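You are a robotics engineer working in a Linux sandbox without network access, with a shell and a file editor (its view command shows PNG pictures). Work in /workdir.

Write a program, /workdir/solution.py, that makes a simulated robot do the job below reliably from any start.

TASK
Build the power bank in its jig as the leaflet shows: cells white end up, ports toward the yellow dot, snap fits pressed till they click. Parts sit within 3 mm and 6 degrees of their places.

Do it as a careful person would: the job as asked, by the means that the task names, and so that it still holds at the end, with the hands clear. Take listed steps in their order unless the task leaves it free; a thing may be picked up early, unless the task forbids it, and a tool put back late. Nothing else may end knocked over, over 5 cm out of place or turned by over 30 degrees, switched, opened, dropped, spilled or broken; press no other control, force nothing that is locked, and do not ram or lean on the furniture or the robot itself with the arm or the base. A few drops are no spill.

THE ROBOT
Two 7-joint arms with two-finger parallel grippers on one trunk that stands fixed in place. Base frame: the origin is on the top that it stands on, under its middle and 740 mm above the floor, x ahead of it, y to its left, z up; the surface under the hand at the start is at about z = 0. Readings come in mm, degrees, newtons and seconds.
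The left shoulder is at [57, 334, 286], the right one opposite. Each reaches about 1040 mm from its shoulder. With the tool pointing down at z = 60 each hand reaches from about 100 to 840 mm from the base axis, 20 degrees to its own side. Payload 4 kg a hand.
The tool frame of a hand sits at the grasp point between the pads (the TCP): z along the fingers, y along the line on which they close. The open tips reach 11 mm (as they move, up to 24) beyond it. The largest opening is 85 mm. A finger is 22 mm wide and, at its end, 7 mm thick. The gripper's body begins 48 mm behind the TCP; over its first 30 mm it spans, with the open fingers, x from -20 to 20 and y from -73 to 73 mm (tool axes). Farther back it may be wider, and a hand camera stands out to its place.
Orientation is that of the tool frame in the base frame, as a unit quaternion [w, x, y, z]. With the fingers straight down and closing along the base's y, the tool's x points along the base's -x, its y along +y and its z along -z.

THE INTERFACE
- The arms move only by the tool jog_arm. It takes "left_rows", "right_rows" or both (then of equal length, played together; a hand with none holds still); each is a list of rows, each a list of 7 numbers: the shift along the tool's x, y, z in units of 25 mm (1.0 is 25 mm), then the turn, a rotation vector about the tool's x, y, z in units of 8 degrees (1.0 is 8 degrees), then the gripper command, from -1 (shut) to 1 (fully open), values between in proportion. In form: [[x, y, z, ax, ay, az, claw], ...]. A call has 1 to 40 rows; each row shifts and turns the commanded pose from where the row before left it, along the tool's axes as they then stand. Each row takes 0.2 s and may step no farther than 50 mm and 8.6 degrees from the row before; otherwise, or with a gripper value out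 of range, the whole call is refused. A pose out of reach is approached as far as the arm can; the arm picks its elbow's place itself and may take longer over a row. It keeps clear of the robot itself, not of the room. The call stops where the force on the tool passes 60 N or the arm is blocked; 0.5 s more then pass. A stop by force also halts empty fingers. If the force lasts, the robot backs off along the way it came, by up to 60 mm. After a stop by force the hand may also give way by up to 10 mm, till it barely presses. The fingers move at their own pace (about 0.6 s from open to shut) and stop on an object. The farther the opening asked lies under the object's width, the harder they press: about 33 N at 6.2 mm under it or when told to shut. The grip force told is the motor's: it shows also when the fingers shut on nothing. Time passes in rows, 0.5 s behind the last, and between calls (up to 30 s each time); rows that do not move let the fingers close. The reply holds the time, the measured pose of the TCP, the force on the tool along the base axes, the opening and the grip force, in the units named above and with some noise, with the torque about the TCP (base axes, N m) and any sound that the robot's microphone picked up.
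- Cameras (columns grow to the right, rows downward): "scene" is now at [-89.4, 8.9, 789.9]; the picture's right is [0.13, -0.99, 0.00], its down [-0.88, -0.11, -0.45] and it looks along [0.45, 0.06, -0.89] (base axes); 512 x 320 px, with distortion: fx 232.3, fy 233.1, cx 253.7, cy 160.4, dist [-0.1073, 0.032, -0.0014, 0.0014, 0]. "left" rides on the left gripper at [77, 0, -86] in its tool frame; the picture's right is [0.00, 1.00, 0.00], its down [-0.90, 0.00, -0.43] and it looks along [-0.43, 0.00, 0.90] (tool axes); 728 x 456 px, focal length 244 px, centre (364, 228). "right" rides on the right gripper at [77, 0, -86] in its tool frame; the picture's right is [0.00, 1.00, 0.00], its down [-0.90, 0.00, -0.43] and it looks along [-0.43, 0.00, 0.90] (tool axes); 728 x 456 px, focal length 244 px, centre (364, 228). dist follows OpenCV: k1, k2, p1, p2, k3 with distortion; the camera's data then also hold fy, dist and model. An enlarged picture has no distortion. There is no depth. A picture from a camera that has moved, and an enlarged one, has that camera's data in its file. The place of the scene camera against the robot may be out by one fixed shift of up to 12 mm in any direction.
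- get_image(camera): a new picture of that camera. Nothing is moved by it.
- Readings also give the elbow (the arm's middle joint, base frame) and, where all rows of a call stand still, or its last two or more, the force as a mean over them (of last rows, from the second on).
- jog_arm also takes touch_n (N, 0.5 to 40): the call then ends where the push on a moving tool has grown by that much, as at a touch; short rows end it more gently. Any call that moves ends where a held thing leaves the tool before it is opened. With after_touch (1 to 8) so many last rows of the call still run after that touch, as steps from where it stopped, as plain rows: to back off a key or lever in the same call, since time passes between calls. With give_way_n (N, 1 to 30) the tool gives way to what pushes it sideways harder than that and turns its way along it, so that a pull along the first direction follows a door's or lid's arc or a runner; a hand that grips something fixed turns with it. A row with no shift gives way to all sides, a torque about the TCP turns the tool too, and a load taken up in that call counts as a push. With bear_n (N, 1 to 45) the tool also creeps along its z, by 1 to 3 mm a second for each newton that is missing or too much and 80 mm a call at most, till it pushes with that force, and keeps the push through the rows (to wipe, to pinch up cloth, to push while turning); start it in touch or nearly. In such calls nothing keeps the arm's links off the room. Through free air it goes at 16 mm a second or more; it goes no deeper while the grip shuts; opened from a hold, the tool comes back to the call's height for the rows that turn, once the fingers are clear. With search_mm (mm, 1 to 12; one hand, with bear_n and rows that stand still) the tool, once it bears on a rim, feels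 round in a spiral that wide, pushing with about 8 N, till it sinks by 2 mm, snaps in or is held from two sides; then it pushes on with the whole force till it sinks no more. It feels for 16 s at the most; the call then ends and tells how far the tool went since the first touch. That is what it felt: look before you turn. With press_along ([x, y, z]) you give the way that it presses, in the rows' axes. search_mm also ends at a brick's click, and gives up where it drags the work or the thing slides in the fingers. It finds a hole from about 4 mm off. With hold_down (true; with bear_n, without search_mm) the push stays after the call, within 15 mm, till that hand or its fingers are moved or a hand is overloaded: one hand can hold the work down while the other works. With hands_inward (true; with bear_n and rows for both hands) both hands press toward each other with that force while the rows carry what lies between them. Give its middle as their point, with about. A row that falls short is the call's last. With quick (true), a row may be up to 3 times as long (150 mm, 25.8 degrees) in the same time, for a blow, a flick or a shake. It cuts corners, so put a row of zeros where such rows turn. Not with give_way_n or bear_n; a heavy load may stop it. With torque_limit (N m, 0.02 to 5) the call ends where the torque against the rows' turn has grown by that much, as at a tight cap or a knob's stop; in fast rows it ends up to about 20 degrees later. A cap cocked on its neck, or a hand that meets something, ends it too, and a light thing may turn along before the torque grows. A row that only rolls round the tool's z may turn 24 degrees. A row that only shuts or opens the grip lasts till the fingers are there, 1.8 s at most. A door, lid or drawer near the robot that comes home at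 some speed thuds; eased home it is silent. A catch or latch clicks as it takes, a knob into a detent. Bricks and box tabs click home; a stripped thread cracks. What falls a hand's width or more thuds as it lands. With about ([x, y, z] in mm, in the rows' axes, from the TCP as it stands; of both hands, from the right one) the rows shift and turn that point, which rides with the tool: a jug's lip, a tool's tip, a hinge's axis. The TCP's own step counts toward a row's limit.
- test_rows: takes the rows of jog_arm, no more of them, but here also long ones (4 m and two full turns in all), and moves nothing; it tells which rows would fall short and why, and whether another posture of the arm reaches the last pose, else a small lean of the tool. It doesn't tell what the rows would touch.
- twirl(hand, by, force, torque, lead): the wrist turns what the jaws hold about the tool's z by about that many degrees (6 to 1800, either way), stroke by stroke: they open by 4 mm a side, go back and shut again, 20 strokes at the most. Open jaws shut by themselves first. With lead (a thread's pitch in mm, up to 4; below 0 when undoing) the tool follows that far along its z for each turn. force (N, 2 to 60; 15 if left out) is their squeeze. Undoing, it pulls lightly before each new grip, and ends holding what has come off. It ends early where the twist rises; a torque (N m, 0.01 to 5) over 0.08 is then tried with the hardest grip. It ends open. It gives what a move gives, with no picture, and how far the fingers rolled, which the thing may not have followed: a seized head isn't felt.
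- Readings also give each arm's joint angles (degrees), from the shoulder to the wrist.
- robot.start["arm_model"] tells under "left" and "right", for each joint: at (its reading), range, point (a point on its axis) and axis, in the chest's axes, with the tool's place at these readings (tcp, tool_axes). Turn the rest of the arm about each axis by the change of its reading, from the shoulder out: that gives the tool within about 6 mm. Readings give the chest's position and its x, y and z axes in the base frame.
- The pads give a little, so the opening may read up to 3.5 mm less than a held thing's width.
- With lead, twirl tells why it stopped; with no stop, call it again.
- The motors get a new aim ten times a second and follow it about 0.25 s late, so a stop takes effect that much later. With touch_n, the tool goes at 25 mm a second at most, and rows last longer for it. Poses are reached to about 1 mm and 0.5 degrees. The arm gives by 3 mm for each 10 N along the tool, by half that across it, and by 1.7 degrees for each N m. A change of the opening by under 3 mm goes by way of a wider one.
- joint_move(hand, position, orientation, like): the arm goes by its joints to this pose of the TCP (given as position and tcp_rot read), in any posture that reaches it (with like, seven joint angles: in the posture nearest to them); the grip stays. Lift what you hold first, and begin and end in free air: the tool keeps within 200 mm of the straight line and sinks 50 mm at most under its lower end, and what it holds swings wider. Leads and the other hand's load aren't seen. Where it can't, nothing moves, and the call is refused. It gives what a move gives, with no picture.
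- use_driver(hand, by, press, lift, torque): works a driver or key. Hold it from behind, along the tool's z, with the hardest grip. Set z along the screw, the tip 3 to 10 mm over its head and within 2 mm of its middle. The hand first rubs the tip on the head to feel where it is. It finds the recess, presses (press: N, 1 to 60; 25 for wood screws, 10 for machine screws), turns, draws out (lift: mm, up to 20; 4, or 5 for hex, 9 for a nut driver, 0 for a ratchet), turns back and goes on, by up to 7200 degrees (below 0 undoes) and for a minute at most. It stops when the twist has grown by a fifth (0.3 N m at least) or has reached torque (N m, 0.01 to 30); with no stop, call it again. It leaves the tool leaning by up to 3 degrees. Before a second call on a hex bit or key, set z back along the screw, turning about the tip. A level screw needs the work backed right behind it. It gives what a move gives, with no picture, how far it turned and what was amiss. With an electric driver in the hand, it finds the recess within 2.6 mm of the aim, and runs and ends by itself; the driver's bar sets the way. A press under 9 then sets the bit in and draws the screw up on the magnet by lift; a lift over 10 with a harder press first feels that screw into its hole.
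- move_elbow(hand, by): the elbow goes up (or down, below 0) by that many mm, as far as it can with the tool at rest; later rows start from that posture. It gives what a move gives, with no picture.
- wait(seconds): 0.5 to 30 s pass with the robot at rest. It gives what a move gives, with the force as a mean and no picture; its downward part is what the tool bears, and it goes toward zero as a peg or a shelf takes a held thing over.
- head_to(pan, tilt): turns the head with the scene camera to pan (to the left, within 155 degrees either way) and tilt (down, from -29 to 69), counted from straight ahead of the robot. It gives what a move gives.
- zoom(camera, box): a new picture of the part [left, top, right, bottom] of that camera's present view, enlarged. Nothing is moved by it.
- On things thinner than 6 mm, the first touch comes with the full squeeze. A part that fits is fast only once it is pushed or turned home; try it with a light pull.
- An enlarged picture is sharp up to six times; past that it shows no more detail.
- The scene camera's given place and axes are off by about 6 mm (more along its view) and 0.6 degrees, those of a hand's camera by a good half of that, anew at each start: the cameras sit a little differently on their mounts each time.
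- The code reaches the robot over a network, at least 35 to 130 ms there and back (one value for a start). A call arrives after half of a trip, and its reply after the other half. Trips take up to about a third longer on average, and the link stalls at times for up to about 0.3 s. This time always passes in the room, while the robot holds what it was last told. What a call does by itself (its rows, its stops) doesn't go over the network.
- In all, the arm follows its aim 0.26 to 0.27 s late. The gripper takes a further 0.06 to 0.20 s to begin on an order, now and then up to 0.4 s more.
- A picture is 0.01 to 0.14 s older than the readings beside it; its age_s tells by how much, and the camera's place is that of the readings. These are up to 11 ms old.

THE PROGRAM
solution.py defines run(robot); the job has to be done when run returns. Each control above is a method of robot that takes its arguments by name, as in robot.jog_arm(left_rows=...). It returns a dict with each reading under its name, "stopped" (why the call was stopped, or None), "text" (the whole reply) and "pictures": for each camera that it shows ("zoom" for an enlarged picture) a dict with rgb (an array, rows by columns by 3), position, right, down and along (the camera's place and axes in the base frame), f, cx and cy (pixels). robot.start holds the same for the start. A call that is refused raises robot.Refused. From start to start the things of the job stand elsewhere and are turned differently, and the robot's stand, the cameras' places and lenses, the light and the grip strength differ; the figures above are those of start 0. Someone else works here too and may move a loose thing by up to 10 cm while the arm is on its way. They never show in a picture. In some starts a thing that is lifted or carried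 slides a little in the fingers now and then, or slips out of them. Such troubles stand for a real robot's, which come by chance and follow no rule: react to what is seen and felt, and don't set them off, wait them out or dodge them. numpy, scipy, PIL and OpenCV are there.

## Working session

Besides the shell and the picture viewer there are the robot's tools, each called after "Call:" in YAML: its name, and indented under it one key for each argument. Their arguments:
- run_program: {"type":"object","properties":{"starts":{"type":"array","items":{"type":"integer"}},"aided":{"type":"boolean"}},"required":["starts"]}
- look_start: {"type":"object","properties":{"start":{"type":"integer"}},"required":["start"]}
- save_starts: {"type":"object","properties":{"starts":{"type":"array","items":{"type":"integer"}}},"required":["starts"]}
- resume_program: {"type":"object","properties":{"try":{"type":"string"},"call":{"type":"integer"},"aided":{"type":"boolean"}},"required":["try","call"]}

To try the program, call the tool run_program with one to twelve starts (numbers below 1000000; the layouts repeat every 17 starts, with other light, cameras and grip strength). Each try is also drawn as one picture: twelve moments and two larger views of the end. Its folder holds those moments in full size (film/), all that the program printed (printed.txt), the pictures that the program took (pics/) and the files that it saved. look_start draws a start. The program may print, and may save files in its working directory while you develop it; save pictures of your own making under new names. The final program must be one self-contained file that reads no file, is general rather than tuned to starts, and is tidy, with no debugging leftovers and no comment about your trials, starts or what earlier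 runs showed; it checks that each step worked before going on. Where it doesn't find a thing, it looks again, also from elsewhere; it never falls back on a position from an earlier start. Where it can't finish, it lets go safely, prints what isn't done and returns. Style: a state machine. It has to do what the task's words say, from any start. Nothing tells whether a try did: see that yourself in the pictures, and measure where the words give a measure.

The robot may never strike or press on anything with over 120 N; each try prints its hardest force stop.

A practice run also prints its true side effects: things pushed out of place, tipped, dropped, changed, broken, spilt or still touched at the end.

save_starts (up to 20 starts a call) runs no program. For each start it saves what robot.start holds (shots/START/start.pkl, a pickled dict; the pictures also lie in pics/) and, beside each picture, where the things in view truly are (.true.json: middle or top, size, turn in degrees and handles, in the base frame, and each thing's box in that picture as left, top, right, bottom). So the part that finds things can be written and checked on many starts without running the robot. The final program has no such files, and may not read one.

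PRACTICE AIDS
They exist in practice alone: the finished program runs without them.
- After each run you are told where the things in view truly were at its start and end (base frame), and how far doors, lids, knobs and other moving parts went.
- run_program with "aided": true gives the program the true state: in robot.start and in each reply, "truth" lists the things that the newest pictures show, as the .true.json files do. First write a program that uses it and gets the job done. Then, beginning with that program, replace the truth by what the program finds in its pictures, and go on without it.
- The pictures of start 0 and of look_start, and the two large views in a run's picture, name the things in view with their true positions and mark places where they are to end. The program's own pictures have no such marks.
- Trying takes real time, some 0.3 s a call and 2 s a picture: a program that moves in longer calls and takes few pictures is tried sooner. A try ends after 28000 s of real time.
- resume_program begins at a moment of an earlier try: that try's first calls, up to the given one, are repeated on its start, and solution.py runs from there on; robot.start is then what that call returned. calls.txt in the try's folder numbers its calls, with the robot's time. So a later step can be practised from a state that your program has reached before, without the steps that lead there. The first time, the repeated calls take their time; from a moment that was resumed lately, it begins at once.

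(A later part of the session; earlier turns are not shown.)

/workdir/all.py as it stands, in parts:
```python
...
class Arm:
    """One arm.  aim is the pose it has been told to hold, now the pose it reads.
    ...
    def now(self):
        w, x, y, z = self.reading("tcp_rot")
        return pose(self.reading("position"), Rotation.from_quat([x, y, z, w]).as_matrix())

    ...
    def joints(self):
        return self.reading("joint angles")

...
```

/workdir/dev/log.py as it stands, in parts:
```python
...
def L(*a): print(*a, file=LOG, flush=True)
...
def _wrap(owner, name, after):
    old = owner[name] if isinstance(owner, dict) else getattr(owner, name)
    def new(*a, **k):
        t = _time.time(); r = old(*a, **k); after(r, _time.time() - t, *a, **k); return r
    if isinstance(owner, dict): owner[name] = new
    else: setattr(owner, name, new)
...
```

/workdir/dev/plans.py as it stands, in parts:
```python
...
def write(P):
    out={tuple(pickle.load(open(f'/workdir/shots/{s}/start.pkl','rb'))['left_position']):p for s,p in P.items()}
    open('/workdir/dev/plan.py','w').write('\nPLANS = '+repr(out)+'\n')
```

```bash
cd /workdir; cat dev/dry.py dev/log.py dev/build.sh dev/drop.py dev/mk.py dev/lg.sh
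```

```text
"""offline dry run: fake robot and perception, real planner and state machine"""
import os
os.environ['OMP_NUM_THREADS']=os.environ['OPENBLAS_NUM_THREADS']='1'
import dv as G
from r import *
import time,traceback
cv2.setNumThreads(1)
LAY=pickle.load(open('lay.pkl','rb'));START=pickle.load(open('/workdir/shots/0/start.pkl','rb'))
LIM=np.array([175,126,175,145,175,117,175])
def th(t): return '%s %s yaw %.0f tilt %.0f' % (t.kind.name, t.middle.round(), heading(t.kind.lengthwise(t.pose)), np.degrees(np.arccos(np.clip(t.pose[2, 2], -1, 1))))
def links(a,q):
    A,B,C,D=(q*a.senses)[:4];E=a.shoulder+apply(turn('z',A)@turn('y',B),[0,a.sign*11.8,421]);T=a.tool_at(q);W=a.wrist(T)+a.shoulder
    return np.r_[np.linspace(a.shoulder,E,12)[3:],np.linspace(E,W,10),np.linspace(W,apply(T,[0,0,-100]),6)]
class FV:
    def __init__(s,arm,points,margin):
        s.tool=arm.now;s.cam=s.tool@CAMERA_MOUNT;s.eye=s.cam[:3,3];s.n=0
        l=apply(inv(s.cam),points);d=np.maximum(l[:,2:],30);p=l[:,:2]/d*CAMERA_F+np.divide(CAMERA_SIZE,2);pad=margin/d*CAMERA_F
        lo,hi=(p-pad).min(0),(p+pad).max(0);half=np.clip(max((hi-lo)/CAMERA_SIZE),1/6,1)*np.divide(CAMERA_SIZE,2);m=np.clip((lo+hi)/2,half,CAMERA_SIZE-half);s.lo,s.hi=m-half,m+half;s.hand=hand_prisms(arm.width)
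    def sees(s,t):
        l=apply(inv(s.cam),t.corners)
        if l[:,2].min()<20: return False
        p=l[:,:2]/l[:,2:]*CAMERA_F+np.divide(CAMERA_SIZE,2);ok=np.all((p>s.lo)&(p<s.hi),1)
        for h in s.hand: ok&=~h.hides(apply(inv(s.tool),t.corners),CAMERA_MOUNT[:3,3],0)
        return ok.mean()>.5 and t.hidden_share(s.eye,[o for o in W.all() if o is not t])<.6
class World:
    class Refused(Exception): pass
    def all(s): return s.fixed+s.built+s.loose
    def note(s,*a):
        s.log.append('%5.0f '%s.t+' '.join(map(str,a)))
    def event(s,k,*a):
        if k not in s.events or s.verbose: s.note('!!',k,*a)
        s.events.add(k)
    def reply(s,stopped=None,heard=None):
        r={'time':s.t,'stopped':stopped,'heard':heard,'text':'every row is in reach'}
        for a in s.arms:
            T=s.T[a];x,y,z,w=Rotation.from_matrix(T[:3,:3]).as_quat();q=s.q[a]
            r.update({a.side+'_position':T[:3,3].copy(),a.side+'_tcp_rot':[w,x,y,z],a.side+'_joint angles':q.copy(),a.side+'_gripper_width':s.w[a],a.side+'_elbow':links(a,q)[9]})
        return r
    def load(s,a): return next((t for t,h in s.held.items() if a in h),None)
    def check(s,a,T,q,kind):
        t=s.load(a);b=next(x for x in s.arms if x is not a)
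        if t: t.pose=T@s.held[t][a]
        hand=hand_boxes(s.w[a]);P=T[:3,3]
        for o in s.all():
            if o is t or o in s.held or (o.kind is not LEAFLET and np.linalg.norm(o.middle[:2]-P[:2])>450): continue
            if room_for(T,hand,o.surface)<.3 and s.state not in('insert','press') and not (s.state in('take','detour') and (o is s.b.grasp.thing or o.overlaps(s.b.grasp.thing) and o.kind is s.b.grasp.thing.kind or o is s.last)): s.event('hand-'+('part' if o in s.loose else o.kind.name[:7]),kind,s.state,a.side,P.round(),th(o))
            if t and s.state not in('insert',) and kind=='joint' and room_for(t.pose,bounding_box(t.kind.corners),o.surface)<.3: s.event('load-hit',s.state,P.round(),th(o))
        pts=apply(T,box_corners(hand));L=links(a,q);ah,ri,le=s.extent
        if pts[:,2].min()<-.5: s.event('hand-mat',kind,s.state,P.round())
        if pts[:,0].max()>ah or pts[:,1].min()<ri or L[:,0].max()>ah-45 or L[:,1].min()<ri+45: s.event('wall',kind,s.state,a.side,P.round())
        if cKDTree(L).query(s.fixed[1].surface)[0].min()<50: s.event('link-leaflet',kind,s.state,P.round())
        if L[:,2].min()<110 and any(cKDTree(L).query(o.surface)[0].min()<50 for o in s.built+s.loose if o not in s.held) or L[:,2].min()<48: s.event('link-low',kind,s.state,P.round())
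        d=np.linalg.norm(L[:,:2]-(-15,0),axis=1).min()
        if d<100: s.event('pole',kind,s.state,a.side,P.round(),round(d))
        d=cKDTree(np.r_[L,pts]).query(links(b,s.q[b]))[0].min()
        if d<95 and s.state!='hand_over': s.event('arms',kind,s.state,a.side,P.round(),round(d))
        if (abs(q)>LIM).any(): s.event('limit',kind,s.state,a.side,q.round())
    def joint_move(s,hand,position,orientation,like):
        a=s.arm[hand];w,x,y,z=orientation;T=pose(position,Rotation.from_quat([x,y,z,w]).as_matrix());q=s.q[a];p=np.array(like)
        if gap(a.tool_at(p),T)[0]>1: p=dls(a,p,T)
        for qq in np.linspace(q,p,int(abs(p-q).max()/5)+2)[1:]: s.check(a,a.tool_at(qq),qq,'joint')
        s.t+=.6+abs(p-q).max()/20;s.q[a],s.T[a]=p,T;s.check(a,T,p,'joint');return s.reply()
    def jog_arm(s,left_rows=None,right_rows=None,touch_n=None,**k):
        a=s.arms[left_rows is None];rows=left_rows or right_rows;T,q=s.T[a],s.q[a];stopped=None
        s.fingers(a,(rows[0][6]+1)*42.5);t=s.load(a)
        for r in rows:
            N=T@twist(np.array(r[:6])*([25]*3+[8]*3));s.t+=.2
            if touch_n and t and apply(N@s.held[t][a],t.kind.corners)[:,2].min()<-.5: stopped='as much as was asked';break
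            T=N
            if gap(a.tool_at(q),T)[0]>12 or r is rows[-1]: q=dls(a,q,T,25);s.check(a,T,q,'jog')
        s.T[a],s.q[a]=T,q;s.t+=.6
        if t: t.pose=T@s.held[t][a]
        return s.reply(stopped)
    def fingers(s,a,opening):
        t=s.load(a);T=s.T[a]
        if t and opening>s.w[a]+1:
            del s.held[t][a];s.w[a]=opening;s.last=t
            if not s.held[t]:
                del s.held[t]
                if s.state!='insert': s.land(t)
        elif not t:
            if opening<1 and s.state in('take','hand_over'):
                for o in s.loose:
                    p=apply(inv(T),o.surface);p=p[(abs(p[:,0])<11)&(p[:,2]<24)&(p[:,2]>-14)&(abs(p[:,1])<s.w[a]/2)]
                    if len(p):
                        w=s.b.grasp.width if s.state=='take' else o.kind.size[1]
                        s.held.setdefault(o,{})[a]=inv(T)@o.pose;s.w[a]=w-.3;return
            s.w[a]=opening
    def land(s,t):
        if t.level>3: s.event('let fall',th(t))
        best=max((UPRIGHT,*t.kind.tumbled,*[inv(x) for x in t.kind.tumbled]),key=lambda R:R[2,:3]@t.pose[2,:3])
        if not t.kind.symmetry and abs(t.pose[2,2])<.5: up=t.pose[2,:3]*(1,1,0);up/=np.linalg.norm(up)
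        else: up=best[2,:3]
        R=pose(axes=Rotation.align_vectors([0,0,1],t.pose[:3,:3]@up)[0].as_matrix())@pose(axes=t.pose[:3,:3]);t.pose=shift(*t.middle[:2])@resting(t.kind,R)
        s.note('lies',th(t))
    def test_rows(s,**k): return {'text':'every row is in reach'}
    def wait(s,seconds): s.t+=seconds;return s.reply()
    def move_elbow(s,hand,by):
        a=s.arm[hand];p=a.posture(s.T[a]);s.t+=2
        if p is not None: s.q[a]=p
        return s.reply()
def noisy(t,d,score,ex=False):
    m=shift(*t.middle);return Thing(t.kind,m@flat(*W.rng.normal(0,d,2),0,W.rng.normal(0,d))@inv(m)@t.pose,score,ex)
def twin(t,r=16): return min((o for o in W.loose if o.kind is t.kind and np.linalg.norm(o.middle-t.middle)<r),key=lambda o:np.linalg.norm(o.middle-t.middle),default=None)
def look(arm,points=None,margin=10.,box=None): arm.rest();return FV(arm,points,margin)
Arm.look=look
def update(B,v):
    for t in list(B.loose):
        if not twin(t) and v.sees(t): B.loose.remove(t)
    for t in W.loose:
        if t not in W.held and t.kind in LEAFLET_STEPS and B.open_places(t.kind) and B.holds(t.middle) and v.sees(t) and not any(o.kind is t.kind and o.overlaps(t) for o in B.loose): B._note(noisy(t,1.,.85))
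Bench.update=update
def fmeasure(t,views,others,fallen=False):
    o=twin(t)
    if o and not any(v.sees(o) for v in views) and CURB[0]==t: W.event('blind',th(t))
    return noisy(o,.3,.85,True) if o else Thing(t.kind,t.pose,.2,True)
CURB=[None]
G.measure=fmeasure;G.bare_share=lambda t,v:0. if twin(t) else 1.;G.shows_seated=lambda *a:True
G.measure_held=lambda kind,held,v:Fit(W.held[W.load(W.b.arm)][W.b.arm],.9,100)
def insert(b):
    arm,kind=b.arm,b.kind;tool=b.seat@inv(b.held);t=W.load(arm);arm.settle(shift(z=max(arm.aim[2,3]-tool[2,3],0))@tool);arm.follow([tool],12);b.let_go();arm.rise(kind.size[2]+10 if kind is not CELL else 70)
    if not b.bench.is_seated(t): W.event('not seated',th(t))
    W.loose.remove(t);W.built.append(t);return State.ADVANCE
Builder.insert=insert
def wrapstate(name):
    old=getattr(Builder,name)
    def new(b):
        W.state=name;W.count[name]=W.count.get(name,0)+1;c=time.process_time();r=old(b);g=b.grasp
        W.note(name,'->',r.name,'cpu %.1f'%(time.process_time()-c),(g.arm.side,th(g.thing),'yaw %.0f lean %.0f w %.0f det %d cost %.0f'%(tool_yaw(g.tool),np.degrees(np.arcsin(g.tool[2,0])),g.width,g.detours,g.cost)) if name=='choose' and r in(State.EXAMINE,State.TAKE) else '')
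        return r
    setattr(Builder,name,new)
for st in State:
    if st is not State.DONE: wrapstate(st.value)
G.print=lambda *a:W.note('PRINT',*a)
def free_pose(kind,tilt,centre,spread_,gapmin,others,B,rng,yaw=None):
    for n in range(400):
        r=spread_*np.sqrt(rng.uniform())*(1+n/100);ang=rng.uniform(0,6.28);p=centre[:2]+r*np.array([np.cos(ang),np.sin(ang)])
        t=Thing(kind,flat(*p,0,rng.uniform(0,360) if yaw is None else yaw)@resting(kind,tilt))
        if not B.holds(t.middle) or t.corners[:,0].min()<10 or t.corners[:,0].max()>B.extent[0]-40: continue
        l=others[1]
        if abs(apply(inv(l.pose),t.corners)[:,1]).min()<215 and apply(inv(l.pose),t.corners)[:,0].max()>-gapmin: continue
        if all(t.distance_to(o)>gapmin for o in others if np.linalg.norm(o.middle[:2]-p)<330): return t
def scenario(seed,mode,verbose=False):
    """mode: moved / fallen / full"""
    global W
    rng=np.random.default_rng(seed);W=World();W.rng=rng;W.verbose=verbose;W.t=0;W.log=[];W.events=set();W.held={};W.count={};W.last=None;W.start=START;W.state=''
    dump,extent,n=LAY[seed%17];ts=things(dump);jig=ts[0];W.extent=jig.middle[[0,1,1]]+(365,-666,660)
    B=Bench.__new__(Bench);G.find_leaflet=lambda *a:ts[1];Bench._mat_extent=lambda *a:W.extent+rng.uniform(-15,5,3)*(1,-1,1);B.__init__(jig,[])
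    b=W.b=Builder(W);b.bench=B;b.planner=Planner(B,b.arms);W.arms=b.arms;W.arm={a.side:a for a in b.arms};W.fixed=list(B.fixed)
    B.loose=[t for t in ts[5:]];keep=B.likely_parts()+[t for t in B.loose if t.kind in FIXTURES];W.loose=[]
    for t in sorted(keep,key=lambda t:t.kind not in FIXTURES):
        if t.kind in FIXTURES or t.score>.7 and all(t.distance_to(o)>3 for o in W.fixed+W.loose if o.kind not in FIXTURES): W.loose.append(Thing(t.kind,t.pose))
    for kind in LEAFLET_STEPS:
        while sum(t.kind is kind for t in W.loose)<len(kind.places): W.loose.append(free_pose(kind,UPRIGHT,jig.middle+(-60,-150,0),200,15,W.fixed+W.loose,B,rng))
    for k,t in enumerate(W.loose):
        if t.kind in (BOARD,CELL,STOPPER) and any(o.kind in FIXTURES and t.distance_to(o)<3 for o in W.loose): t.pose=shift(z={BOARD:12,CELL:4,STOPPER:4}[t.kind]-t.level)@t.pose
    B.loose=[];k=0 if mode=='full' else int(rng.choice([0,1,2,4,7,8,9,10,11,12,13,14,15,16] if isinstance(mode,str) else mode[1]))
    mode=mode if isinstance(mode,str) else mode[0]
    if mode=='fallen' and k==11: k=15
    for kind in b.steps[:k]:
        W.loose.remove(next(t for t in W.loose if t.kind is kind));B.build_in(kind)
    b.steps=b.steps[k:];W.built=list(B.built);kind=b.kind
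    for t in list(W.loose):     # what the first steps would have cleared away from the stack
        if k>1 and t.kind in LEAFLET_STEPS and (t.distance_to(jig)<3 or t.kind in LATE_PARTS and t.distance_to(B.finished)<55):
            W.loose.remove(t);W.loose.append(free_pose(t.kind,UPRIGHT,jig.middle+(-150,0,0),200,30,W.all()+[Thing(JIG,jig.pose@shift(0,y)) for y in(-40,40)],B,rng))
    B.loose=[noisy(t,1.2,.9) for t in W.loose];W.T,W.q,W.w={},{},{}
    for a in b.arms: T=b.planner.station(a);W.T[a],W.q[a],W.w[a]=T,a.posture(T),30.;a.aim=T;a.opening=30.
    b.arms[0].readings.update(W.reply());b.arm=b.arms[0];t=None
    if mode!='full':
        old=[t for t in W.loose if t.kind is kind][-1];W.loose.remove(old);seen=next(o for o in B.loose if o.kind is kind and o.overlaps(old))
        if mode=='moved': t=free_pose(kind,UPRIGHT,old.middle,100,6,W.all(),B,rng)
        else:
            tilts=(UPRIGHT,)+kind.tumbled if kind.long else kind.tumbled+(ON_END,);u=rng.uniform()
            t=free_pose(kind,tilts[rng.integers(len(tilts))],u*old.middle+(1-u)*jig.middle,70,2,W.all(),B,rng);B.fallen.add(kind)
        W.loose.append(t);B.loose.remove(seen)
        for o in [o for o in W.loose if o.kind is kind and o is not t]:    # the others of its kind are built in first
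            W.loose.remove(o);B.loose=[x for x in B.loose if x.kind is not kind];B.build_in(kind);W.built=list(B.built);b.steps.pop(0)
        B.loose.append(noisy(t,1.2,.8));b.steps=b.steps[:1];W.what=th(t);W.note('layout',seed%17,'jig',jig.middle.round(),W.what,'near',[(o.kind.name,round(t.distance_to(o))) for o in W.all() if o is not t and t.distance_to(o)<25])
    else: W.what='full'
    b.STATES_PER_STEP=b.budget=45;Builder.survey=lambda b:State.CHOOSE;c=time.process_time()
    try: b.run()
    except Exception: W.note(traceback.format_exc());W.events.add('CRASH')
    W.ok=not b.steps;W.cpu=time.process_time()-c
    return W
if __name__=='__main__':
    mode=sys.argv[1] if ':' not in sys.argv[1] else (sys.argv[1].split(':')[0],eval(sys.argv[1].split(':')[1]));seeds=eval(sys.argv[2])
    for seed in [seeds] if isinstance(seeds,int) else seeds:
        w=scenario(seed,mode,isinstance(seeds,int));tr=[l for l in w.log if 'PRINT' in l and 'built' not in l]
        sys.stdout.write('%d %s %s t=%.0f cpu=%.0f ex %d det %d ho %d se %d tr %d %s\n'%(seed,'ok' if w.ok else 'FAIL',w.what,w.t,w.cpu,*[w.count.get(k,0) for k in('examine','detour','hand_over','search')],len(tr),sorted(w.events) or ''));sys.stdout.flush()
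        if isinstance(seeds,int): sys.stdout.write('\n'.join(w.log)+'\n')


# ---- development only
import pickle, time as _time, zlib, traceback
np.set_printoptions(precision=2, suppress=True, linewidth=200)
LOG = open('log.txt', 'w'); VIEWS = []; CUR = {}
def L(*a): print(*a, file=LOG, flush=True)
_print = print
def print(*a, **k):
    _print(*a, **k)
    if 'file' not in k: _print('   PRINT', *a, file=LOG, flush=True)
def _wrap(owner, name, after):
    old = owner[name] if isinstance(owner, dict) else getattr(owner, name)
    def new(*a, **k):
        t = _time.time(); r = old(*a, **k); after(r, _time.time() - t, *a, **k); return r
    if isinstance(owner, dict): owner[name] = new
    else: setattr(owner, name, new)
def _th(t): return '%s %s yaw %.1f tilt %.1f lvl %.1f s %.2f' % (t.kind.name, t.middle.round(1), heading(t.kind.lengthwise(t.pose)), np.degrees(np.arccos(np.clip(t.pose[2, 2], -1, 1))), t.level, t.score)
def _call(r, dt, arm, control, **k):
    CUR['n'] = CUR.get('n', 0) + 1
    if r.get('truth'): CUR['truth'] = r['truth']
    if control == 'test_rows':
        if 'every row is in reach' not in r['text']: L('     #%d test_rows' % CUR['n'], arm.side, r['text'][:230].replace('\n', ' '))
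        return
    opts = {a: b for a, b in k.items() if a in ('touch_n', 'bear_n', 'give_way_n', 'search_mm')}
    if control in ('jog_arm', 'joint_move', 'move_elbow') or r.get('heard'):
        rows = k.get(arm.side + '_rows', [])
        L('     #%d %.1f %s %s n=%d' % (CUR['n'], r.get('time', 0), arm.side[0], control[:5], len(rows)), opts or '', arm.now[:3, 3], 'w %.1f' % arm.width, 'F', arm.reading('force'), ('HEARD ' + str(r['heard'])) if r.get('heard') else '', (r['stopped'] or '')[:200], ('E', arm.reading('elbow').round().tolist(), arm.reading('joint angles').round().tolist()) if control == 'move_elbow' or r['stopped'] and not opts else '')
    if r.get('time', 0) > CUR.get('cap', 1500): raise SystemError('dev time cap')
_wrap(Arm, 'call', _call)
def _view(r, dt, arm, picture):
    r.n = len(VIEWS)
    VIEWS.append(dict(side=arm.side, pic={**picture, 'rgb': cv2.imencode('.png', picture['rgb'])[1]}, tcp=arm.reading('position'), w=arm.width, err=arm.mount_error, hue=arm.mat_hue, state=CUR.get('state'), call=CUR.get('n'), truth=CUR.get('truth')))
    L('     view', r.n)
_wrap(Arm, 'view_of', _view)
CASES = []
def _dump(things): return [(t.kind.name, t.pose, t.score, t.examined) for t in things]
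def _true(r):
    tr = sorted([t for t in CUR.get('truth') or [] if r.kind.name.split()[-2 if r.kind.name[-3:] in ('cap', 'der') else -1] in t['name'] and r.kind.name.split()[-1] in t['name']], key=lambda t: np.linalg.norm(t['centre'] - r.middle))[:1]
    return ''.join('TRUE %s yaw %s tilt %s' % (t['centre'], t.get('yaw'), t.get('tilt')) for t in tr)
def _measure(r, dt, thing, views, others, fallen=False):
    CASES.append(('measure', [v.n for v in views], _dump([thing]), _dump(others), _dump([r]), fallen)); L('   measure case', len(CASES) - 1, _th(thing), '->', _th(r), '%.1fs' % dt, _true(r))
_wrap(globals(), 'measure', _measure)
def _held(r, dt, kind, held, view):
    tr = [t for t in CUR.get('truth') or [] if kind.name.split()[-1] in t['name'] and np.linalg.norm(t['centre'] - apply(view.tool @ r.pose, kind.middle)) < 19]
    for t in tr: L('   truly off', apply(inv(view.tool), t['centre']) - apply(r.pose, kind.middle), 'from grip', apply(inv(view.tool), t['centre']) - apply(held, kind.middle), 'tilt', t.get('tilt'))
    CASES.append(('held', [view.n], kind.name, held, r.pose)); D = inv(shift(z=16)) @ r.pose @ inv(held) @ shift(z=16)
    L('   held case', len(CASES) - 1, kind.name, 'moved', D[:3, 3], rotvec(D), 'support %.2f n %d %.1fs' % (r.support, r.count, dt))
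_wrap(globals(), 'measure_held', _held)
_wrap(globals(), 'calibrate', lambda r, dt, *a: L('   calibrate', r[0][:3, 3], heading(r[0][:3, 0]), list(r[1].values()), r[2:], '%.1fs' % dt))
def _update(r, dt, bench, view, *a):
    new = [t for t in bench.loose if t not in CUR.get('loose', [])]; gone = [t for t in CUR.get('loose', []) if t not in bench.loose]
    CUR['loose'] = list(bench.loose); CASES.append(('update', [view.n], _dump(bench.others()), len(bench.built), [k.name for k in bench.fallen]))
    L('   update %.1fs' % dt, a[1:] or '', ''.join('\n      + ' + _th(t) + (' ' + _true(t) if t.kind in bench.fallen else '') for t in new), ''.join('\n      - ' + _th(t) for t in gone))
_wrap(Bench, 'update', _update)
def _state(name):
    old = getattr(Builder, name)
    def new(self):
        CUR['state'] = name
        if self.bench: CUR['loose'] = list(self.bench.loose)
        L('%s %s t=%.0f real=%.0f cpu=%.0f' % (name.upper(), '%s@%d' % (self.kind.name, len(self.steps)) if self.steps else '', self.arms[0].readings['time'], _time.time() - CUR['t0'], _time.process_time()))
        r = old(self); g = self.grasp
        if name == 'choose' and g and r in (State.EXAMINE, State.TAKE):
            L('   grasp', g.arm.side, _th(g.thing), 'tool', g.tool[:3, 3], 'yaw %.0f lean %.0f open %.0f w %.1f detours %d cost %.0f' % (tool_yaw(g.tool), np.degrees(np.arcsin(g.tool[2, 0])), g.opening, g.width, g.detours, g.cost))
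        if name == 'carry' and self.seat is not None: L('   goal', self.seat[:3, 3], 'tool z %.2f' % (self.seat @ inv(self.held))[2, 3])
        if name == 'press': L('   press home z %.2f' % (PLATE_TOP + self.kind.seat + self.kind.press[1] + finger_reach(self.kind.press[2])), self.sounds)
        return r
    setattr(Builder, name, new)
for _s in State:
    if _s is not State.DONE: _state(_s.value)
def run(robot):
    CUR['t0'] = _time.time(); CUR['truth'] = robot.start.get('truth')
    if 'prepare' in globals(): prepare(robot)
    try: Builder(robot).run()
    except SystemError: print('dev time cap')
    except Exception: L(traceback.format_exc()); raise
    finally: pickle.dump((VIEWS, CASES), open('data.pkl', 'wb'))
#!/bin/bash
cd /workdir; cat src/[a-y]_*.py "$@" > solution.py; python3 -m py_compile solution.py

PLAN = {}; EX = []; H = {'flip': None, 'target': None}
KINDS = {k.name: k for k in LEAFLET_STEPS}
def prepare(robot):
    PLAN.update({k: list(v) for k, v in PLANS.get(tuple(robot.start['left_position']), {}).items()}); CUR['cap'] = PLAN.pop('cap', [1900])[0]
    EX.extend(PLAN.pop('exercise', [])); H['ex'] = bool(EX); H['rng'] = np.random.default_rng(int(abs(robot.start['left_position'][0]) * 10))
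    L('PLAN', PLAN, EX)
def _flip(t): return Thing(t.kind, t.pose @ shift(*t.kind.middle) @ turn('x', 180) @ shift(*-t.kind.middle), t.score, t.examined)
_m = measure
def measure(thing, views, others, fallen=False):
    b = H['b']; k = thing.kind
    if k is b.kind and CUR['state'] == 'examine' and PLAN.get(k.name, [0])[:1] == ['flip'] and thing.overlaps(b.grasp.thing):
        PLAN[k.name].pop(0); H['flip'] = k; H['others'] = [t.middle for t in b.bench.parts(k) if t.score > .7]; L('DEV FLIP', k.name)
    if H['flip'] is not k or not thing.overlaps(b.grasp.thing): return _m(thing, views, others, fallen)
    if k in (LENS, BUTTON):
        r = _m(thing, views, others, fallen); return _flip(r) if r.upright else r
    return _flip(_m(_flip(thing) if thing.examined else thing, views, others, fallen))
_init = Builder.__init__
def _init2(self, robot):
    _init(self, robot); H['b'] = self
    if EX: self.steps = [KINDS[n] for n, _ in EX]; PLAN[EX[0][0]] = [EX[0][1]]; L('EXERCISE', EX[0])
Builder.__init__ = _init2
_next = Builder.next_things
def _next2(self):
    for things in _next(self):
        if H.get('others') and things and things[0].kind is self.kind and len(self.kind.places) > 1:
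            things = [t for t in things if not t.upright and self.kind is CELL or all(np.linalg.norm(t.middle[:2] - p[:2]) > 12 for p in H['others'])]
        yield things
Builder.next_things = _next2
_detour = Builder.detour
def _detour2(self):
    r = _detour(self)
    if H['flip'] is self.grasp.thing.kind and self.bench.loose[-1].upright:
        self.bench.fallen.add(H['flip']); H['flip'] = None; self.budget = 100; self.visited = []; L('DEV FLIPPED')
    return r
Builder.detour = _detour2
def _next_exercise(self, word):
    L('EXERCISE', word, EX.pop(0), 't=%.0f' % self.arms[0].readings['time']); self.steps.pop(0); H['others'] = H['flip'] = None
    self.bench.fallen.clear(); self.bench.rejected.clear(); self.budget, self.jams, self.lookouts, self.visited = 100, 0, [], []
    if EX: PLAN.clear(); PLAN[EX[0][0]] = [EX[0][1]]; L('EXERCISE', EX[0])
_choose = Builder.choose
def _choose2(self):
    if H['ex'] and EX and self.budget < 55: _next_exercise(self, 'FAILED')
    return _choose(self)
Builder.choose = _choose2
_advance = Builder.advance
def _advance2(self): H['others'] = None; return _advance(self)
Builder.advance = _advance2
_carry = Builder.carry
def _carry2(self):
    arm, kind, rng = self.arm, self.grasp.thing.kind, H['rng']
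    mode = (PLAN.get(kind.name) or [None])[0]
    if kind is not self.kind or self.grasp.detours or H['flip']: return _carry(self)
    if isinstance(mode, tuple):
        PLAN[kind.name].pop(0); height, deg = mode; self.seat = None; self.check_hold()
        for n, place in enumerate(islice(self.planner.resting_places(replace(self.grasp, detours=2), self.held), 60)):
            a = rng.uniform(0, 6.28) if not kind.long else rng.choice([0, np.pi]) + rng.uniform(-.3, .3); d = deg * (1 - n / 70)
            tool = place @ inv(self.held) @ twist([0, 0, 0, d * np.cos(a), d * np.sin(a), 0]); tool[2, 3] += height
            way = arm.reaches(tool) and off_the_mat(tool, 40) and self.route(arm, tool)
            if way: break
        else: L('DEV no drop pose'); return State.CARRY
        L('DEV DROP', kind.name, mode, 'deg %.0f' % d); H['others'] = [t.middle for t in self.bench.parts(kind) if t.score > .7]
        _travel(self, arm, tool, way); arm.jog([[0] * 6 + [float(np.clip((self.grasp.width + 20) / 42.5 - 1, -1, 1))]] * 4)
        arm.opening = self.grasp.width + 20; arm.rise(25); arm.set_fingers(0)
        raise Trouble('DEV drop')
    if not H['ex']: return _carry(self)
    self.check_hold(); arm.rise(30); self.look_in_hand(); self.grasp.detours = 1
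    r = self.detour(); _next_exercise(self, 'DONE'); return r
Builder.carry = _carry2
_travel = Builder.travel
def _drop_travel(self, arm, goal, poses=None):
    if CUR['state'] != 'carry' or self.held is None or not PLAN.get(self.grasp.thing.kind.name) or H['flip']: return _travel(self, arm, goal, poses)
    kind = self.grasp.thing.kind; mode = PLAN[kind.name].pop(0)
    if not isinstance(mode, float): return _travel(self, arm, goal, poses)
    L('DEV DROP', kind.name, mode); wide = float(np.clip((self.grasp.width + 14) / 42.5 - 1, -1, 1))
    rows = arm.rows(poses); k = int(mode * len(rows))
    arm.jog((rows[:k] + [r[:6] + [wide] for r in rows[k:k + 2]] + [[0] * 6 + [wide]] * 3)[:40])
    arm.lose_aim(); arm.opening = self.grasp.width + 14; arm.rise(25); arm.set_fingers(0)
    raise Trouble('DEV drop')
Builder.travel = _drop_travel
from plans import write
C,S,R,Le,Bu,T,Bo,Re,Bl,Bc='cell','dust stopper','torch reflector','torch lens','button','top cap','charge board','red cell holder','black cell holder','bottom cap'
write({
53:{Le:['flip'],C:[None,0.9]},
61:{Bu:['flip'],Re:[0.8]},
54:{R:['flip'],T:[0.8],S:[0.85]},
51:{'cap':[2100],'exercise':[(C,'flip'),(T,'flip'),(S,(110,40)),(Re,(90,45)),(R,(110,50)),(Bo,(100,45)),(C,(60,30)),(Bl,(50,45)),(Le,(110,60)),(Bc,(40,45)),(S,(60,60)),(Bu,(100,60))]},
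52:{'cap':[2100],'exercise':[(S,'flip'),(Re,'flip'),(C,(70,30)),(Bo,'flip'),(R,(60,60)),(T,(110,45)),(Bu,(60,60)),(Bl,'flip'),(C,(90,20)),(Le,(60,60)),(Bc,'flip'),(S,(110,30))]},
55:{'cap':[2100],'exercise':[(Bl,(60,50)),(R,'flip'),(C,(80,40)),(T,(110,50)),(S,(90,50)),(Bo,(110,55)),(C,'flip'),(Re,(100,55)),(Le,(110,45)),(R,(110,30)),(Bc,(60,55)),(Bu,(110,45))]},
56:{'cap':[2100],'exercise':[(Bo,(110,60)),(S,(40,60)),(Bc,(50,55)),(C,(50,20)),(Re,(60,60)),(R,(90,45)),(T,'flip'),(C,'flip'),(Bl,(90,60)),(S,(120,20)),(Le,(30,60)),(Bu,(30,60))]},
62:{'cap':[2100],'exercise':[(C,(90,40)),(T,(60,60)),(R,(40,60)),(Re,(110,30)),(S,(110,60)),(Bo,(60,60)),(Bc,'flip'),(C,(40,50)),(Bl,(70,55)),(R,(120,20)),(Le,(90,60)),(Bu,(90,60))]},
})
#!/bin/bash
# lg.sh run from_pattern lines
awk -v p="$2" 'f||$0~p{f=1;print}' runs/$1/log.txt | grep -v "^     view\|update 0\.[0-9]s *$" | head -${3:-80} | sed 's/stopped in row \([0-9]*\) ([a-z]* hand): the force on the tool changed.*/TOUCH \1/; s/jog_a/j/; s/  */ /g; s/ real=.*//; s/ yaw 0.0 tilt 0.0//g; s/tilt 0.0 lvl 0.0 //g; s/touch_n/t/; s/, .give_way_n.: 1//' | cut -c1-${4:-160}
```

```bash
cd /workdir; cat src/c_models.py
```

```text
# ------------------------------------------------------------------ shapes

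class Prism:
    """An upright prism with rounded corners; a hole is only its rims."""

    def __init__(self, length, width, z0, z1, x=0.0, y=0.0, r=0.0, hole=False, rims=(0, 1), bevel=0.0):
        self.z, self.hole, self.rims = (z0, z1), hole, rims
        self.rim_heights = (z0 + bevel, z1 - bevel)
        self.middle, self.half = np.array([x, y]), np.array([length, width]) / 2
        points, normals = [], []
        core = self.half - r
        signs = np.array([(1, 1), (-1, 1), (-1, -1), (1, -1)])
        spacing = 2.5 if length > 40 else 1.2
        for k in range(4):
            for angle in (np.arange(r * 1.3 // 1) + 0.5) / max(r * 1.3 // 1, 1) if r > 1.6 else ():
                normal = np.array([np.cos((k + angle) * np.pi / 2), np.sin((k + angle) * np.pi / 2)])
                points.append(signs[k] * core + r * normal)
                normals.append(normal)
            a, b = signs[k] * core, signs[(k + 1) % 4] * core
            normal = (signs[k] + signs[(k + 1) % 4]) / 2
            count = int(np.linalg.norm(b - a) / spacing)
            for t in (np.arange(count) + 0.5) / max(count, 1):
                points.append(a + t * (b - a) + r * normal)
                normals.append(normal)
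        self.outline = np.reshape(points, (-1, 2)) + self.middle
        self.normals = np.reshape(normals, (-1, 2))
        angles = np.arange(16) * np.pi / 8 if r > 1.6 else np.arange(4) * np.pi / 2
        sides = np.c_[np.cos(angles), np.sin(angles)]
        self.core, self.r = signs * core + self.middle, r
        self.planes = np.r_[np.c_[sides, 0 * angles], [[0, 0, 1], [0, 0, -1]]]
        self.offsets = np.r_[(sides @ self.core.T).max(1) + r, z1 - bevel, -z0 - bevel]
        ring = (self.core[:, None] + r * sides).reshape(-1, 2)
        ring = cv2.convexHull(ring.astype(np.float32))[:, 0] if r > 1.6 else signs * self.half + self.middle
        self.corners = np.array([(*p, z) for z in self.z for p in ring])

    def surface(self):
        """Points on its sides and its top, a few mm apart."""
        ring = np.r_[self.outline[::2], self.corners[:, :2]]
        heights = np.linspace(*self.z, int((self.z[1] - self.z[0]) / 12) + 2)
        across = [np.linspace(-h, h, int(h / 4) + 3)[1:-1] for h in self.half - 0.3 * self.r]
        inner = list(product(*across)) + self.middle
        return np.array([(*p, z) for z in heights for p in ring] + [(*p, self.z[1]) for p in inner])

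    def edges(self, eye):
        """Points and directions of the edges that face the eye."""
        facing = ((eye[:2] - self.outline) * self.normals).sum(1) > 0
        along = np.c_[-self.normals[:, 1], self.normals[:, 0], np.zeros(len(facing))]
        points, directions = [np.zeros((0, 3))], [np.zeros((0, 3))]
        for rim in self.rims:
            seen = (eye[2] > self.z[1] if rim else eye[2] < self.z[0]) | (facing & (not self.hole))
            points.append(np.c_[self.outline, np.full(len(seen), self.rim_heights[rim])][seen])
            directions.append(along[seen])
        heights = np.arange(self.z[0] + 1.5, self.z[1] - 1, 1.5)
        if not self.hole and len(heights):
            for corner in self._tangent_corners(eye):
                points.append(np.c_[np.tile(corner, (len(heights), 1)), heights])
                directions.append(np.tile([0.0, 0, 1], (len(heights), 1)))
        return np.concatenate(points), np.concatenate(directions)

    def _tangent_corners(self, eye):
        away = self.core - eye[:2]
        distance = np.linalg.norm(away, axis=1)
        if np.all(abs(eye[:2] - self.middle) < self.half + 1):
            return []
        base = heading(self.middle - eye[:2])
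        found = []
        for side in (1, -1):
            angles = side * wrap(heading(away.T) - base) + np.degrees(np.arcsin(np.minimum(self.r / distance, 1)))
            k = angles.argmax()
            normal = np.radians(base + side * (angles[k] + 90))
            found.append(self.core[k] + self.r * np.array([np.cos(normal), np.sin(normal)]))
        return found

    def hides(self, points, eye, margin):
        """Which points lie behind the prism, grown by margin, as seen from the eye."""
        start = points @ self.planes.T - self.offsets - margin
        slope = (eye - points) @ self.planes.T
        t = -start / np.where(abs(slope) < 1e-9, 1e-9, slope)
        enter = np.where(slope < -1e-9, t, 0).max(1)
        leave = np.where(slope < -1e-9, 1, t).min(1)
        return np.maximum(enter, 0) < leave


def disc(diameter, z0, z1, x=0.0, y=0.0, **options):
    return Prism(diameter, diameter, z0, z1, x, y, diameter / 2, **options)


class Easel:
    """A sheet that leans back from its foot at x = 0."""
    hole, width, height, lean, depth = False, 420.0, 265.0, 0.52, 195.0

    def __init__(self):
        section = [(0, 0), (self.lean * self.height, self.height), (self.depth, self.height), (self.depth, 0)]
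        self.corners = np.array([(x, y, z) for x, z in section for y in (-self.width / 2, self.width / 2)])

    def surface(self):
        heights, half = np.linspace(0, self.height, 34), self.width / 2
        return np.array([(self.lean * z, y, z) for z in heights for y in np.linspace(-half, half, 36)]
                        + [(x, y, z) for z in heights[::2] for y in (-half, half)
                           for x in np.arange(self.lean * z, self.depth, 14)])


UPRIGHT, OVERTURNED, ON_END = np.eye(4), turn("x", 180), turn("y", 90)
ON_SIDE = turn("x", 90)
ROLLED = (OVERTURNED, ON_SIDE, inv(ON_SIDE))
ON_PEGS = (turn("x", 159), turn("x", -159))


@dataclass(eq=False)
class Kind:
    """A kind of thing.  Its origin is the middle of its underside, x points to the ports."""
    name: str
    colours: tuple
    prisms: list
    symmetry: int = 180        # the turn after which it looks the same; 0 if it is round
    glossy: bool = False       # whether it may mirror the mat or the light
    spots: tuple = ()          # (x, y, z, colours) on its top or underside: what tells it from a like thing
    tumbled: tuple = ()        # the ways it can lie other than upright
    grip: tuple = ()           # x, height of the finger tips and width where it is held
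    press: tuple = ()          # places along x, height and opening of the finger tips that press it, force
    snaps: bool = False
    seat: float = 0.0          # height of its underside over the jig's plate when built in
    entry: float = 0.0         # how far over its seat it first meets what it goes on
    places: tuple = (0.0,)     # where along the jig it belongs

    def __post_init__(self):
        self.solids = [p for p in self.prisms if not p.hole]
        self.corners = np.concatenate([p.corners for p in self.solids])
        self.surface = np.concatenate([p.surface() for p in self.solids])
        self.size = np.ptp(self.corners, axis=0)
        self.middle = np.array([0, 0, self.size[2] / 2])
        self.long, self.small = self.size[0] > 40, self.size.max() < 40

    def lengthwise(self, T):
        """The direction along which a thing of this kind lies at pose T."""
        return T[:3, 0 if self.long or abs(T[2, 2]) > 0.7 else 2]

    def resembles(self, other):
        return bool(set(self.colours) & set(other.colours))


PITCH = 20.4
POCKETS = tuple(PITCH * (k - 2.5) for k in range(6))
PORTS, SWITCH, LAMP = (42.0, 20.0), -8.0, -40.0
PLATE_TOP = 12.0
GROUND, PALE = ("mat", "shadow"), ("white", "steel")
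DARK = ("black", "steel", "mat", "shadow", "green", "slate")

JIG = Kind("jig", ("slate", "steel", "white"), [
    Prism(182, 68, 0, PLATE_TOP, r=3),
    disc(10, PLATE_TOP, PLATE_TOP, 60, 27, hole=True),
    *[disc(6, PLATE_TOP, 12.6, x, y, hole=True) for x in (-84, 84) for y in (-26, 26)],
    *[Prism(10, 40, PLATE_TOP, 17, x, r=1) for x in (-70.5, 70.5)],
    *[Prism(20, 5.5, PLATE_TOP, 16, x, y, r=1) for x in (-55.5, 55.5) for y in (-17.2, 17.2)],
], symmetry=360, spots=((60, 27, PLATE_TOP, ("yellow",)),))

LEAFLET = Kind("leaflet", PALE, [Easel()], symmetry=360)
PILLAR = Kind("pillar of the robot", PALE, [disc(110, 0, 330)], symmetry=0)
PILLARS = ((57, 334), (57, -334), (-15, 0))
CELL_RACK = Kind("cell rack", ("wood", "orange"), [Prism(200, 36, 0, 22, r=3)])
STOPPER_STAND = Kind("stopper stand", ("wood", "orange"), [Prism(76, 28, 0, 10, r=3)])
BOARD_REST = Kind("board rest", ("slate",), [Prism(106, 28, 0, 3), *[Prism(8, 28, 3, 12, x) for x in (-49, 49)]])

BOTTOM_CAP = Kind("bottom cap", PALE, [
    Prism(130.2, 28.1, 0, 7, r=3), Prism(125.2, 22.9, 7, 10, r=1),
    *[disc(5, 10, 14, x, rims=(0,)) for x in (-41, 41)],
], spots=tuple((x, 0, z, ("white",)) for x in (-20, -8, 8, 20) for z in (0, 10)), tumbled=ON_PEGS + ROLLED,
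    grip=(0, 1.5, 28), press=((0,), 10, 0, 24), snaps=True, entry=5)

BLACK_HOLDER = Kind("black cell holder", ("black",), [
    Prism(125, 22.9, 0, 25, r=2), *[disc(19.9, 25, 25, x, hole=True, rims=(1,)) for x in POCKETS],
], tumbled=ROLLED, grip=(0, 3, 22.9), press=((0,), 25, 8, 18), snaps=True, seat=10.2, entry=4)

CELL = Kind("cell", ("purple",), [
    disc(18.3, 0, 65, bevel=1.2), disc(13.2, 65, 65, hole=True, rims=(1,)), disc(7.4, 65, 66, rims=(1,)),
], symmetry=0, spots=tuple((x, y, 65, ("white",)) for x, y in ((5.2, 0), (-5.2, 0), (0, 5.2), (0, -5.2))),
    tumbled=(OVERTURNED, ON_END), grip=(0, 30, 18.3), seat=15, entry=20, places=POCKETS)

RED_HOLDER = Kind("red cell holder", ("red",), [
    Prism(124.5, 23, 0, 14, r=1), *[disc(3.3, 14, 18.5, x, rims=(0,)) for x in (-56, 56)],
    *[disc(20, 0, 0, x, hole=True, rims=(0,)) for x in POCKETS],
], tumbled=ON_PEGS + ROLLED, grip=(0, 2, 23), press=((0,), 14, 0, 20), seat=71.1, entry=10)

BOARD = Kind("charge board", ("green", "teal"), [
    Prism(121.9, 20.9, 0, 1.6), *[Prism(14.3, 7, 1.6, 13, x) for x in PORTS],
    Prism(8, 8, 1.6, 5.6, SWITCH), Prism(8, 8, 1.6, 5.6, -21, r=1), disc(8, 1.6, 5.6, LAMP),
    *[disc(4.3, 0, 1.6, x, hole=True) for x in (-56, 56)],
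], symmetry=360, glossy=True, spots=((LAMP, 0, 5, ("yellow",)),), tumbled=(turn("x", 132), turn("x", -132)),
    grip=(31, 4, 7), press=((20,), 13, 0, 12), snaps=True, seat=85.2, entry=4.5)

REFLECTOR = Kind("torch reflector", PALE + ("black",), [
    disc(14.8, 0, 11), disc(11.5, 11, 11, hole=True, rims=(1,)), disc(8.4, 0, 0, hole=True, rims=(0,)),
], symmetry=0, glossy=True, tumbled=(OVERTURNED, ON_END),
    spots=tuple((x, y, z, PALE) for x, y in ((6, 0), (-6, 0), (0, 6), (0, -6)) for z in (0, 11)),
    grip=(0, 2, 14.8), press=((0,), 11, 0, 10), snaps=True, seat=86.8, entry=4, places=(LAMP,))

SLEEVE = Kind("sleeve", ("teal",), [
    Prism(129.6, 27.7, 0, 92, r=3), Prism(126.4, 24, 0, 92, r=1, hole=True),
], tumbled=(ON_SIDE,), grip=(0, 56, 28), press=((0,), 92, 19, 20), snaps=True, seat=7.2, entry=91)

TOP_CAP = Kind("top cap", PALE, [
    Prism(129.6, 27.9, 3, 10, r=3.5), Prism(125, 23, 0, 3, r=1),
    *[Prism(12.5, 4.6, 0, 10, x, hole=True) for x in PORTS],
    disc(12.4, 10, 10, SWITCH, hole=True, rims=(1,)), disc(16.4, 10, 10, LAMP, hole=True, rims=(1,)),
], symmetry=360, tumbled=ROLLED,
    spots=tuple((x, y, z, colours) for z in (0, 10) for x, y, colours in
                ((20, 0, DARK), (42, 0, DARK), (LAMP, 0, DARK), (-21, 0, ("white",)), (42, 6, ("white",)))),
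    grip=(0, 4, 27.9), press=((6, -50, 50), 10, 0, 24), snaps=True, seat=96.1, entry=3)

LENS = Kind("torch lens", ("yellow",), [disc(15.9, 0, 9, bevel=0.9)], symmetry=0, tumbled=(ON_END,),
            grip=(0, 4.8, 15.9), press=((0,), 9, 0, 12), snaps=True, seat=101.9, entry=4.2, places=(LAMP,))

BUTTON = Kind("button", ("orange",), [disc(11.9, 0, 9, bevel=0.9)], symmetry=0, tumbled=(ON_END,),
              grip=(0, 4.8, 11.9), press=((0,), 9, 0, 12), snaps=True, seat=101.9, entry=4.2, places=(SWITCH,))

STOPPER = Kind("dust stopper", ("black",), [
    Prism(15.8, 9.1, 6, 14, r=1, bevel=0.9), Prism(12, 4.2, 0, 6, r=0.5),
], tumbled=(OVERTURNED, ON_SIDE, ON_END),
    grip=(0, 7, 9.1), press=((0,), 14, 0, 20), snaps=True, seat=100.1, entry=6, places=PORTS)

LEAFLET_STEPS = (BOTTOM_CAP, BLACK_HOLDER, CELL, RED_HOLDER, BOARD, REFLECTOR, SLEEVE, TOP_CAP,
                 LENS, BUTTON, STOPPER)
LATE_PARTS = LEAFLET_STEPS[3:]
POWER_BANK = Kind("power bank", (), [Prism(130, 28, 0, 106), Prism(100, 16, 106, 114)])
DULL_PARTS = (REFLECTOR, STOPPER)      # a patch of shadow may be taken for one of these
FIXTURES = (CELL_RACK, STOPPER_STAND, BOARD_REST)

# Things that may hide others come first; those that look alike go together.
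SEARCH_ORDER = ((CELL_RACK,), (CELL,), (SLEEVE,), (BOARD,), (RED_HOLDER,), (BLACK_HOLDER,), (TOP_CAP, BOTTOM_CAP),
                (STOPPER_STAND,), (BOARD_REST,), (LENS,), (BUTTON,), DULL_PARTS)


@dataclass(eq=False)
class Thing:
    kind: Kind
    pose: np.ndarray
    score: float = 1.0         # how well the pictures bear it out
    examined: bool = False     # whether its pose was measured from close by, or given to it by the hand

    @property
    def middle(self):
        return apply(self.pose, self.kind.middle)

    @property
    def corners(self):
        return apply(self.pose, self.kind.corners)

    @property
    def surface(self):
        return apply(self.pose, self.kind.surface)

    @property
    def level(self):
        return max(self.corners[:, 2].min(), 0.0)

    @property
    def top(self):
        return self.corners[:, 2].max()

    @property
    def upright(self):
        return self.pose[2, 2] > 0.9

    def distance_to(self, other):
        """The gap between two things as seen from above; a mm or two where one lies over the other."""
        return float(cKDTree(other.surface[:, :2]).query(self.surface[:, :2])[0].min())

    def hidden_share(self, eye, others):
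        """The share of it that taller things hide from an eye."""
        corners, hidden = self.corners, False
        for other in others:
            if other.kind is not LEAFLET and other.top > corners[:, 2].max() + 10:
                points, local_eye = apply(inv(other.pose), corners), apply(inv(other.pose), eye)
                hidden = hidden | other.kind.solids[0].hides(points, local_eye, 1.0)
        return float(np.mean(hidden))

    def overlaps(self, other):
        """Whether two sightings are so near that they must be of one thing."""
        reach = 12 if self.upright and other.upright else 0.4 * self.kind.size.max() + 6
        offset = apply(inv(self.pose), other.middle) - self.kind.middle
        if self.kind.long:
            return abs(offset[0]) < 0.7 * self.kind.size[0] and np.linalg.norm(offset[1:]) < 20
        return np.linalg.norm(offset[:2] if self.upright else offset) < reach


def finger_reach(opening):
    """How far the finger tips stand out past the TCP."""
    return float(np.interp(opening, [0, 9, 17, 25, 35, 42, 64, 85],
                           [23.8, 24.4, 24.4, 24.0, 23.3, 22.1, 17.9, 10.8]))


def hand_boxes(opening):
    """The hand in its tool frame, as rows of x0, x1, y0, y1, z0, z1."""
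    tip, y = finger_reach(opening), opening / 2
    finger = [(-11, 11, y, y + 7, tip - 38, tip), (-11, 11, y, y + 14, tip - 42, tip - 6.5),
              (-16, 16, y, y + 20, tip - 46, tip - 35), (-18, 18, y, y + 33, -60, tip - 40),
              (-20, 20, min(y, 12), min(y + 45, 73), -60, tip - 58)]
    body = [(-20, 20, -73, 73, -100, -48), (-40, 40, -42, 42, -220, -98), (-57, -20, -16, 16, -125, -83),
            (60, 101, -15, 15, -130, -82), (30, 82, -48, 48, -180, -134), (-52, 52, -52, 52, -360, -220)]
    return np.array(finger + [(a, b, -d, -c, e, f) for a, b, c, d, e, f in finger] + body, float)


def hand_prisms(opening):
    """What of the hand its own camera sees."""
    return [Prism(b - a, d - c, e, f, (a + b) / 2, (c + d) / 2)
            for a, b, c, d, e, f in hand_boxes(opening)[:11]]
```

```bash
cd /workdir; python3 - <<'E'
import re
s=open('dev/log.py').read()
s=s.replace("_wrap(Arm, 'call', _call)\n","""_wrap(Arm, 'call', _call)
_c2 = Arm.call
def _call2(arm, control, **k):
    try: return _c2(arm, control, **k)
    except Trouble as t:
        L('     REFUSED', control, arm.side, 'at', arm.now[:3, 3], arm.joints.round().tolist(), {a: np.round(b, 2).tolist() for a, b in k.items() if a in ('position', 'orientation', 'like')}, t); raise
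Arm.call = _call2
""")
s=s.replace("if control == 'move_elbow' or r['stopped'] and not opts else '')","if control == 'move_elbow' or r['stopped'] and not opts else ('Q', arm.joints.round().astype(int).tolist()) if control == 'joint_move' else '')")
s=s.replace("CUR.get('cap', 1500)","CUR.get('cap', 1900)")
open('dev/log.py','w').write(s)
E
dev/build.sh dev/log.py; cd dev; cat r.py | head -60; cp -r ../src src_v5; (nohup python3 dry.py moved "range(12,200)" > /tmp/moved.txt 2>&1; nohup python3 dry.py fallen "range(108,200)" > /tmp/fallen.txt 2>&1 ) > /dev/null 2>&1 &
sleep 1; echo started
```

```text
from dv import *
K={k.name:k for k in LEAFLET_STEPS+FIXTURES+(JIG,LEAFLET,PILLAR)}
class Run:
    def __init__(s,name):
        f=glob.glob('/workdir/runs/*%s*/data.pkl'%name)[-1];s.V,s.C=pickle.load(open(f,'rb'))[:2]
        s.err={d['side']:d['err'] for d in s.V}
    def view(s,n):
        d=s.V[n];pic={**d['pic'],'rgb':cv2.imdecode(d['pic']['rgb'],1)}
        return View(pic,d['tcp'],d['w'],s.err[d['side']],d['hue'])
def things(l): return [Thing(K[n],T,sc,ex) for n,T,sc,ex in l]
class Fake:
    class Refused(Exception): pass
    n=0
    def test_rows(s,**k): Fake.n+=1;return {'text':'every row is in reach'}
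def builder(R,case,layout):
    th=things(R.C[case][2]);V=[R.view(n) for n,d in enumerate(R.V) if d['state']=='survey' and d['tcp'][2]>350 and d['call']]
    up=Bench.update;Bench.update=lambda *a:None;B=Bench(th[0],V);Bench.update=up
    rest=th[5:];B.built=[t for t in rest if t.score==1.0 and not t.examined];B.loose=[t for t in rest if t not in B.built]
    f=Fake();f.start=pickle.load(open(f'/workdir/shots/{layout}/start.pkl','rb'));b=Builder(f);b.bench=B;b.planner=Planner(B,b.arms);b.steps=b.steps[len(B.built):]
    for a in b.arms: put(a,b.planner.station(a))
    return b
def put(a,T,q=None):
    a.aim=T;a.readings[a.side+'_joint angles']=a.posture(T) if q is None else q
    x,y,z,w=Rotation.from_matrix(T[:3,:3]).as_quat();a.readings[a.side+'_position']=T[:3,3];a.readings[a.side+'_tcp_rot']=[w,x,y,z]
def dls(a,q,goal,step=8):
    """min-norm prediction of a jog"""
    start=a.tool_at(q);n=int(max(gap(start,goal)[0]/step,1))+1;q=q.astype(float).copy()
    for k in range(1,n+1):
        T=blend(start,goal,k/n)
        for it in range(2):
            F=a.tool_at(q);err=lambda A,B:np.r_[B[:3,3]-A[:3,3],A[:3,:3]@rotvec(inv(A)@B)*5]
            J=np.array([err(F,a.tool_at(q+.1*e))*10 for e in np.eye(7)]).T
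            q+=J.T@np.linalg.solve(J@J.T+1e-3*np.eye(6),err(F,T))
    return q
started
```

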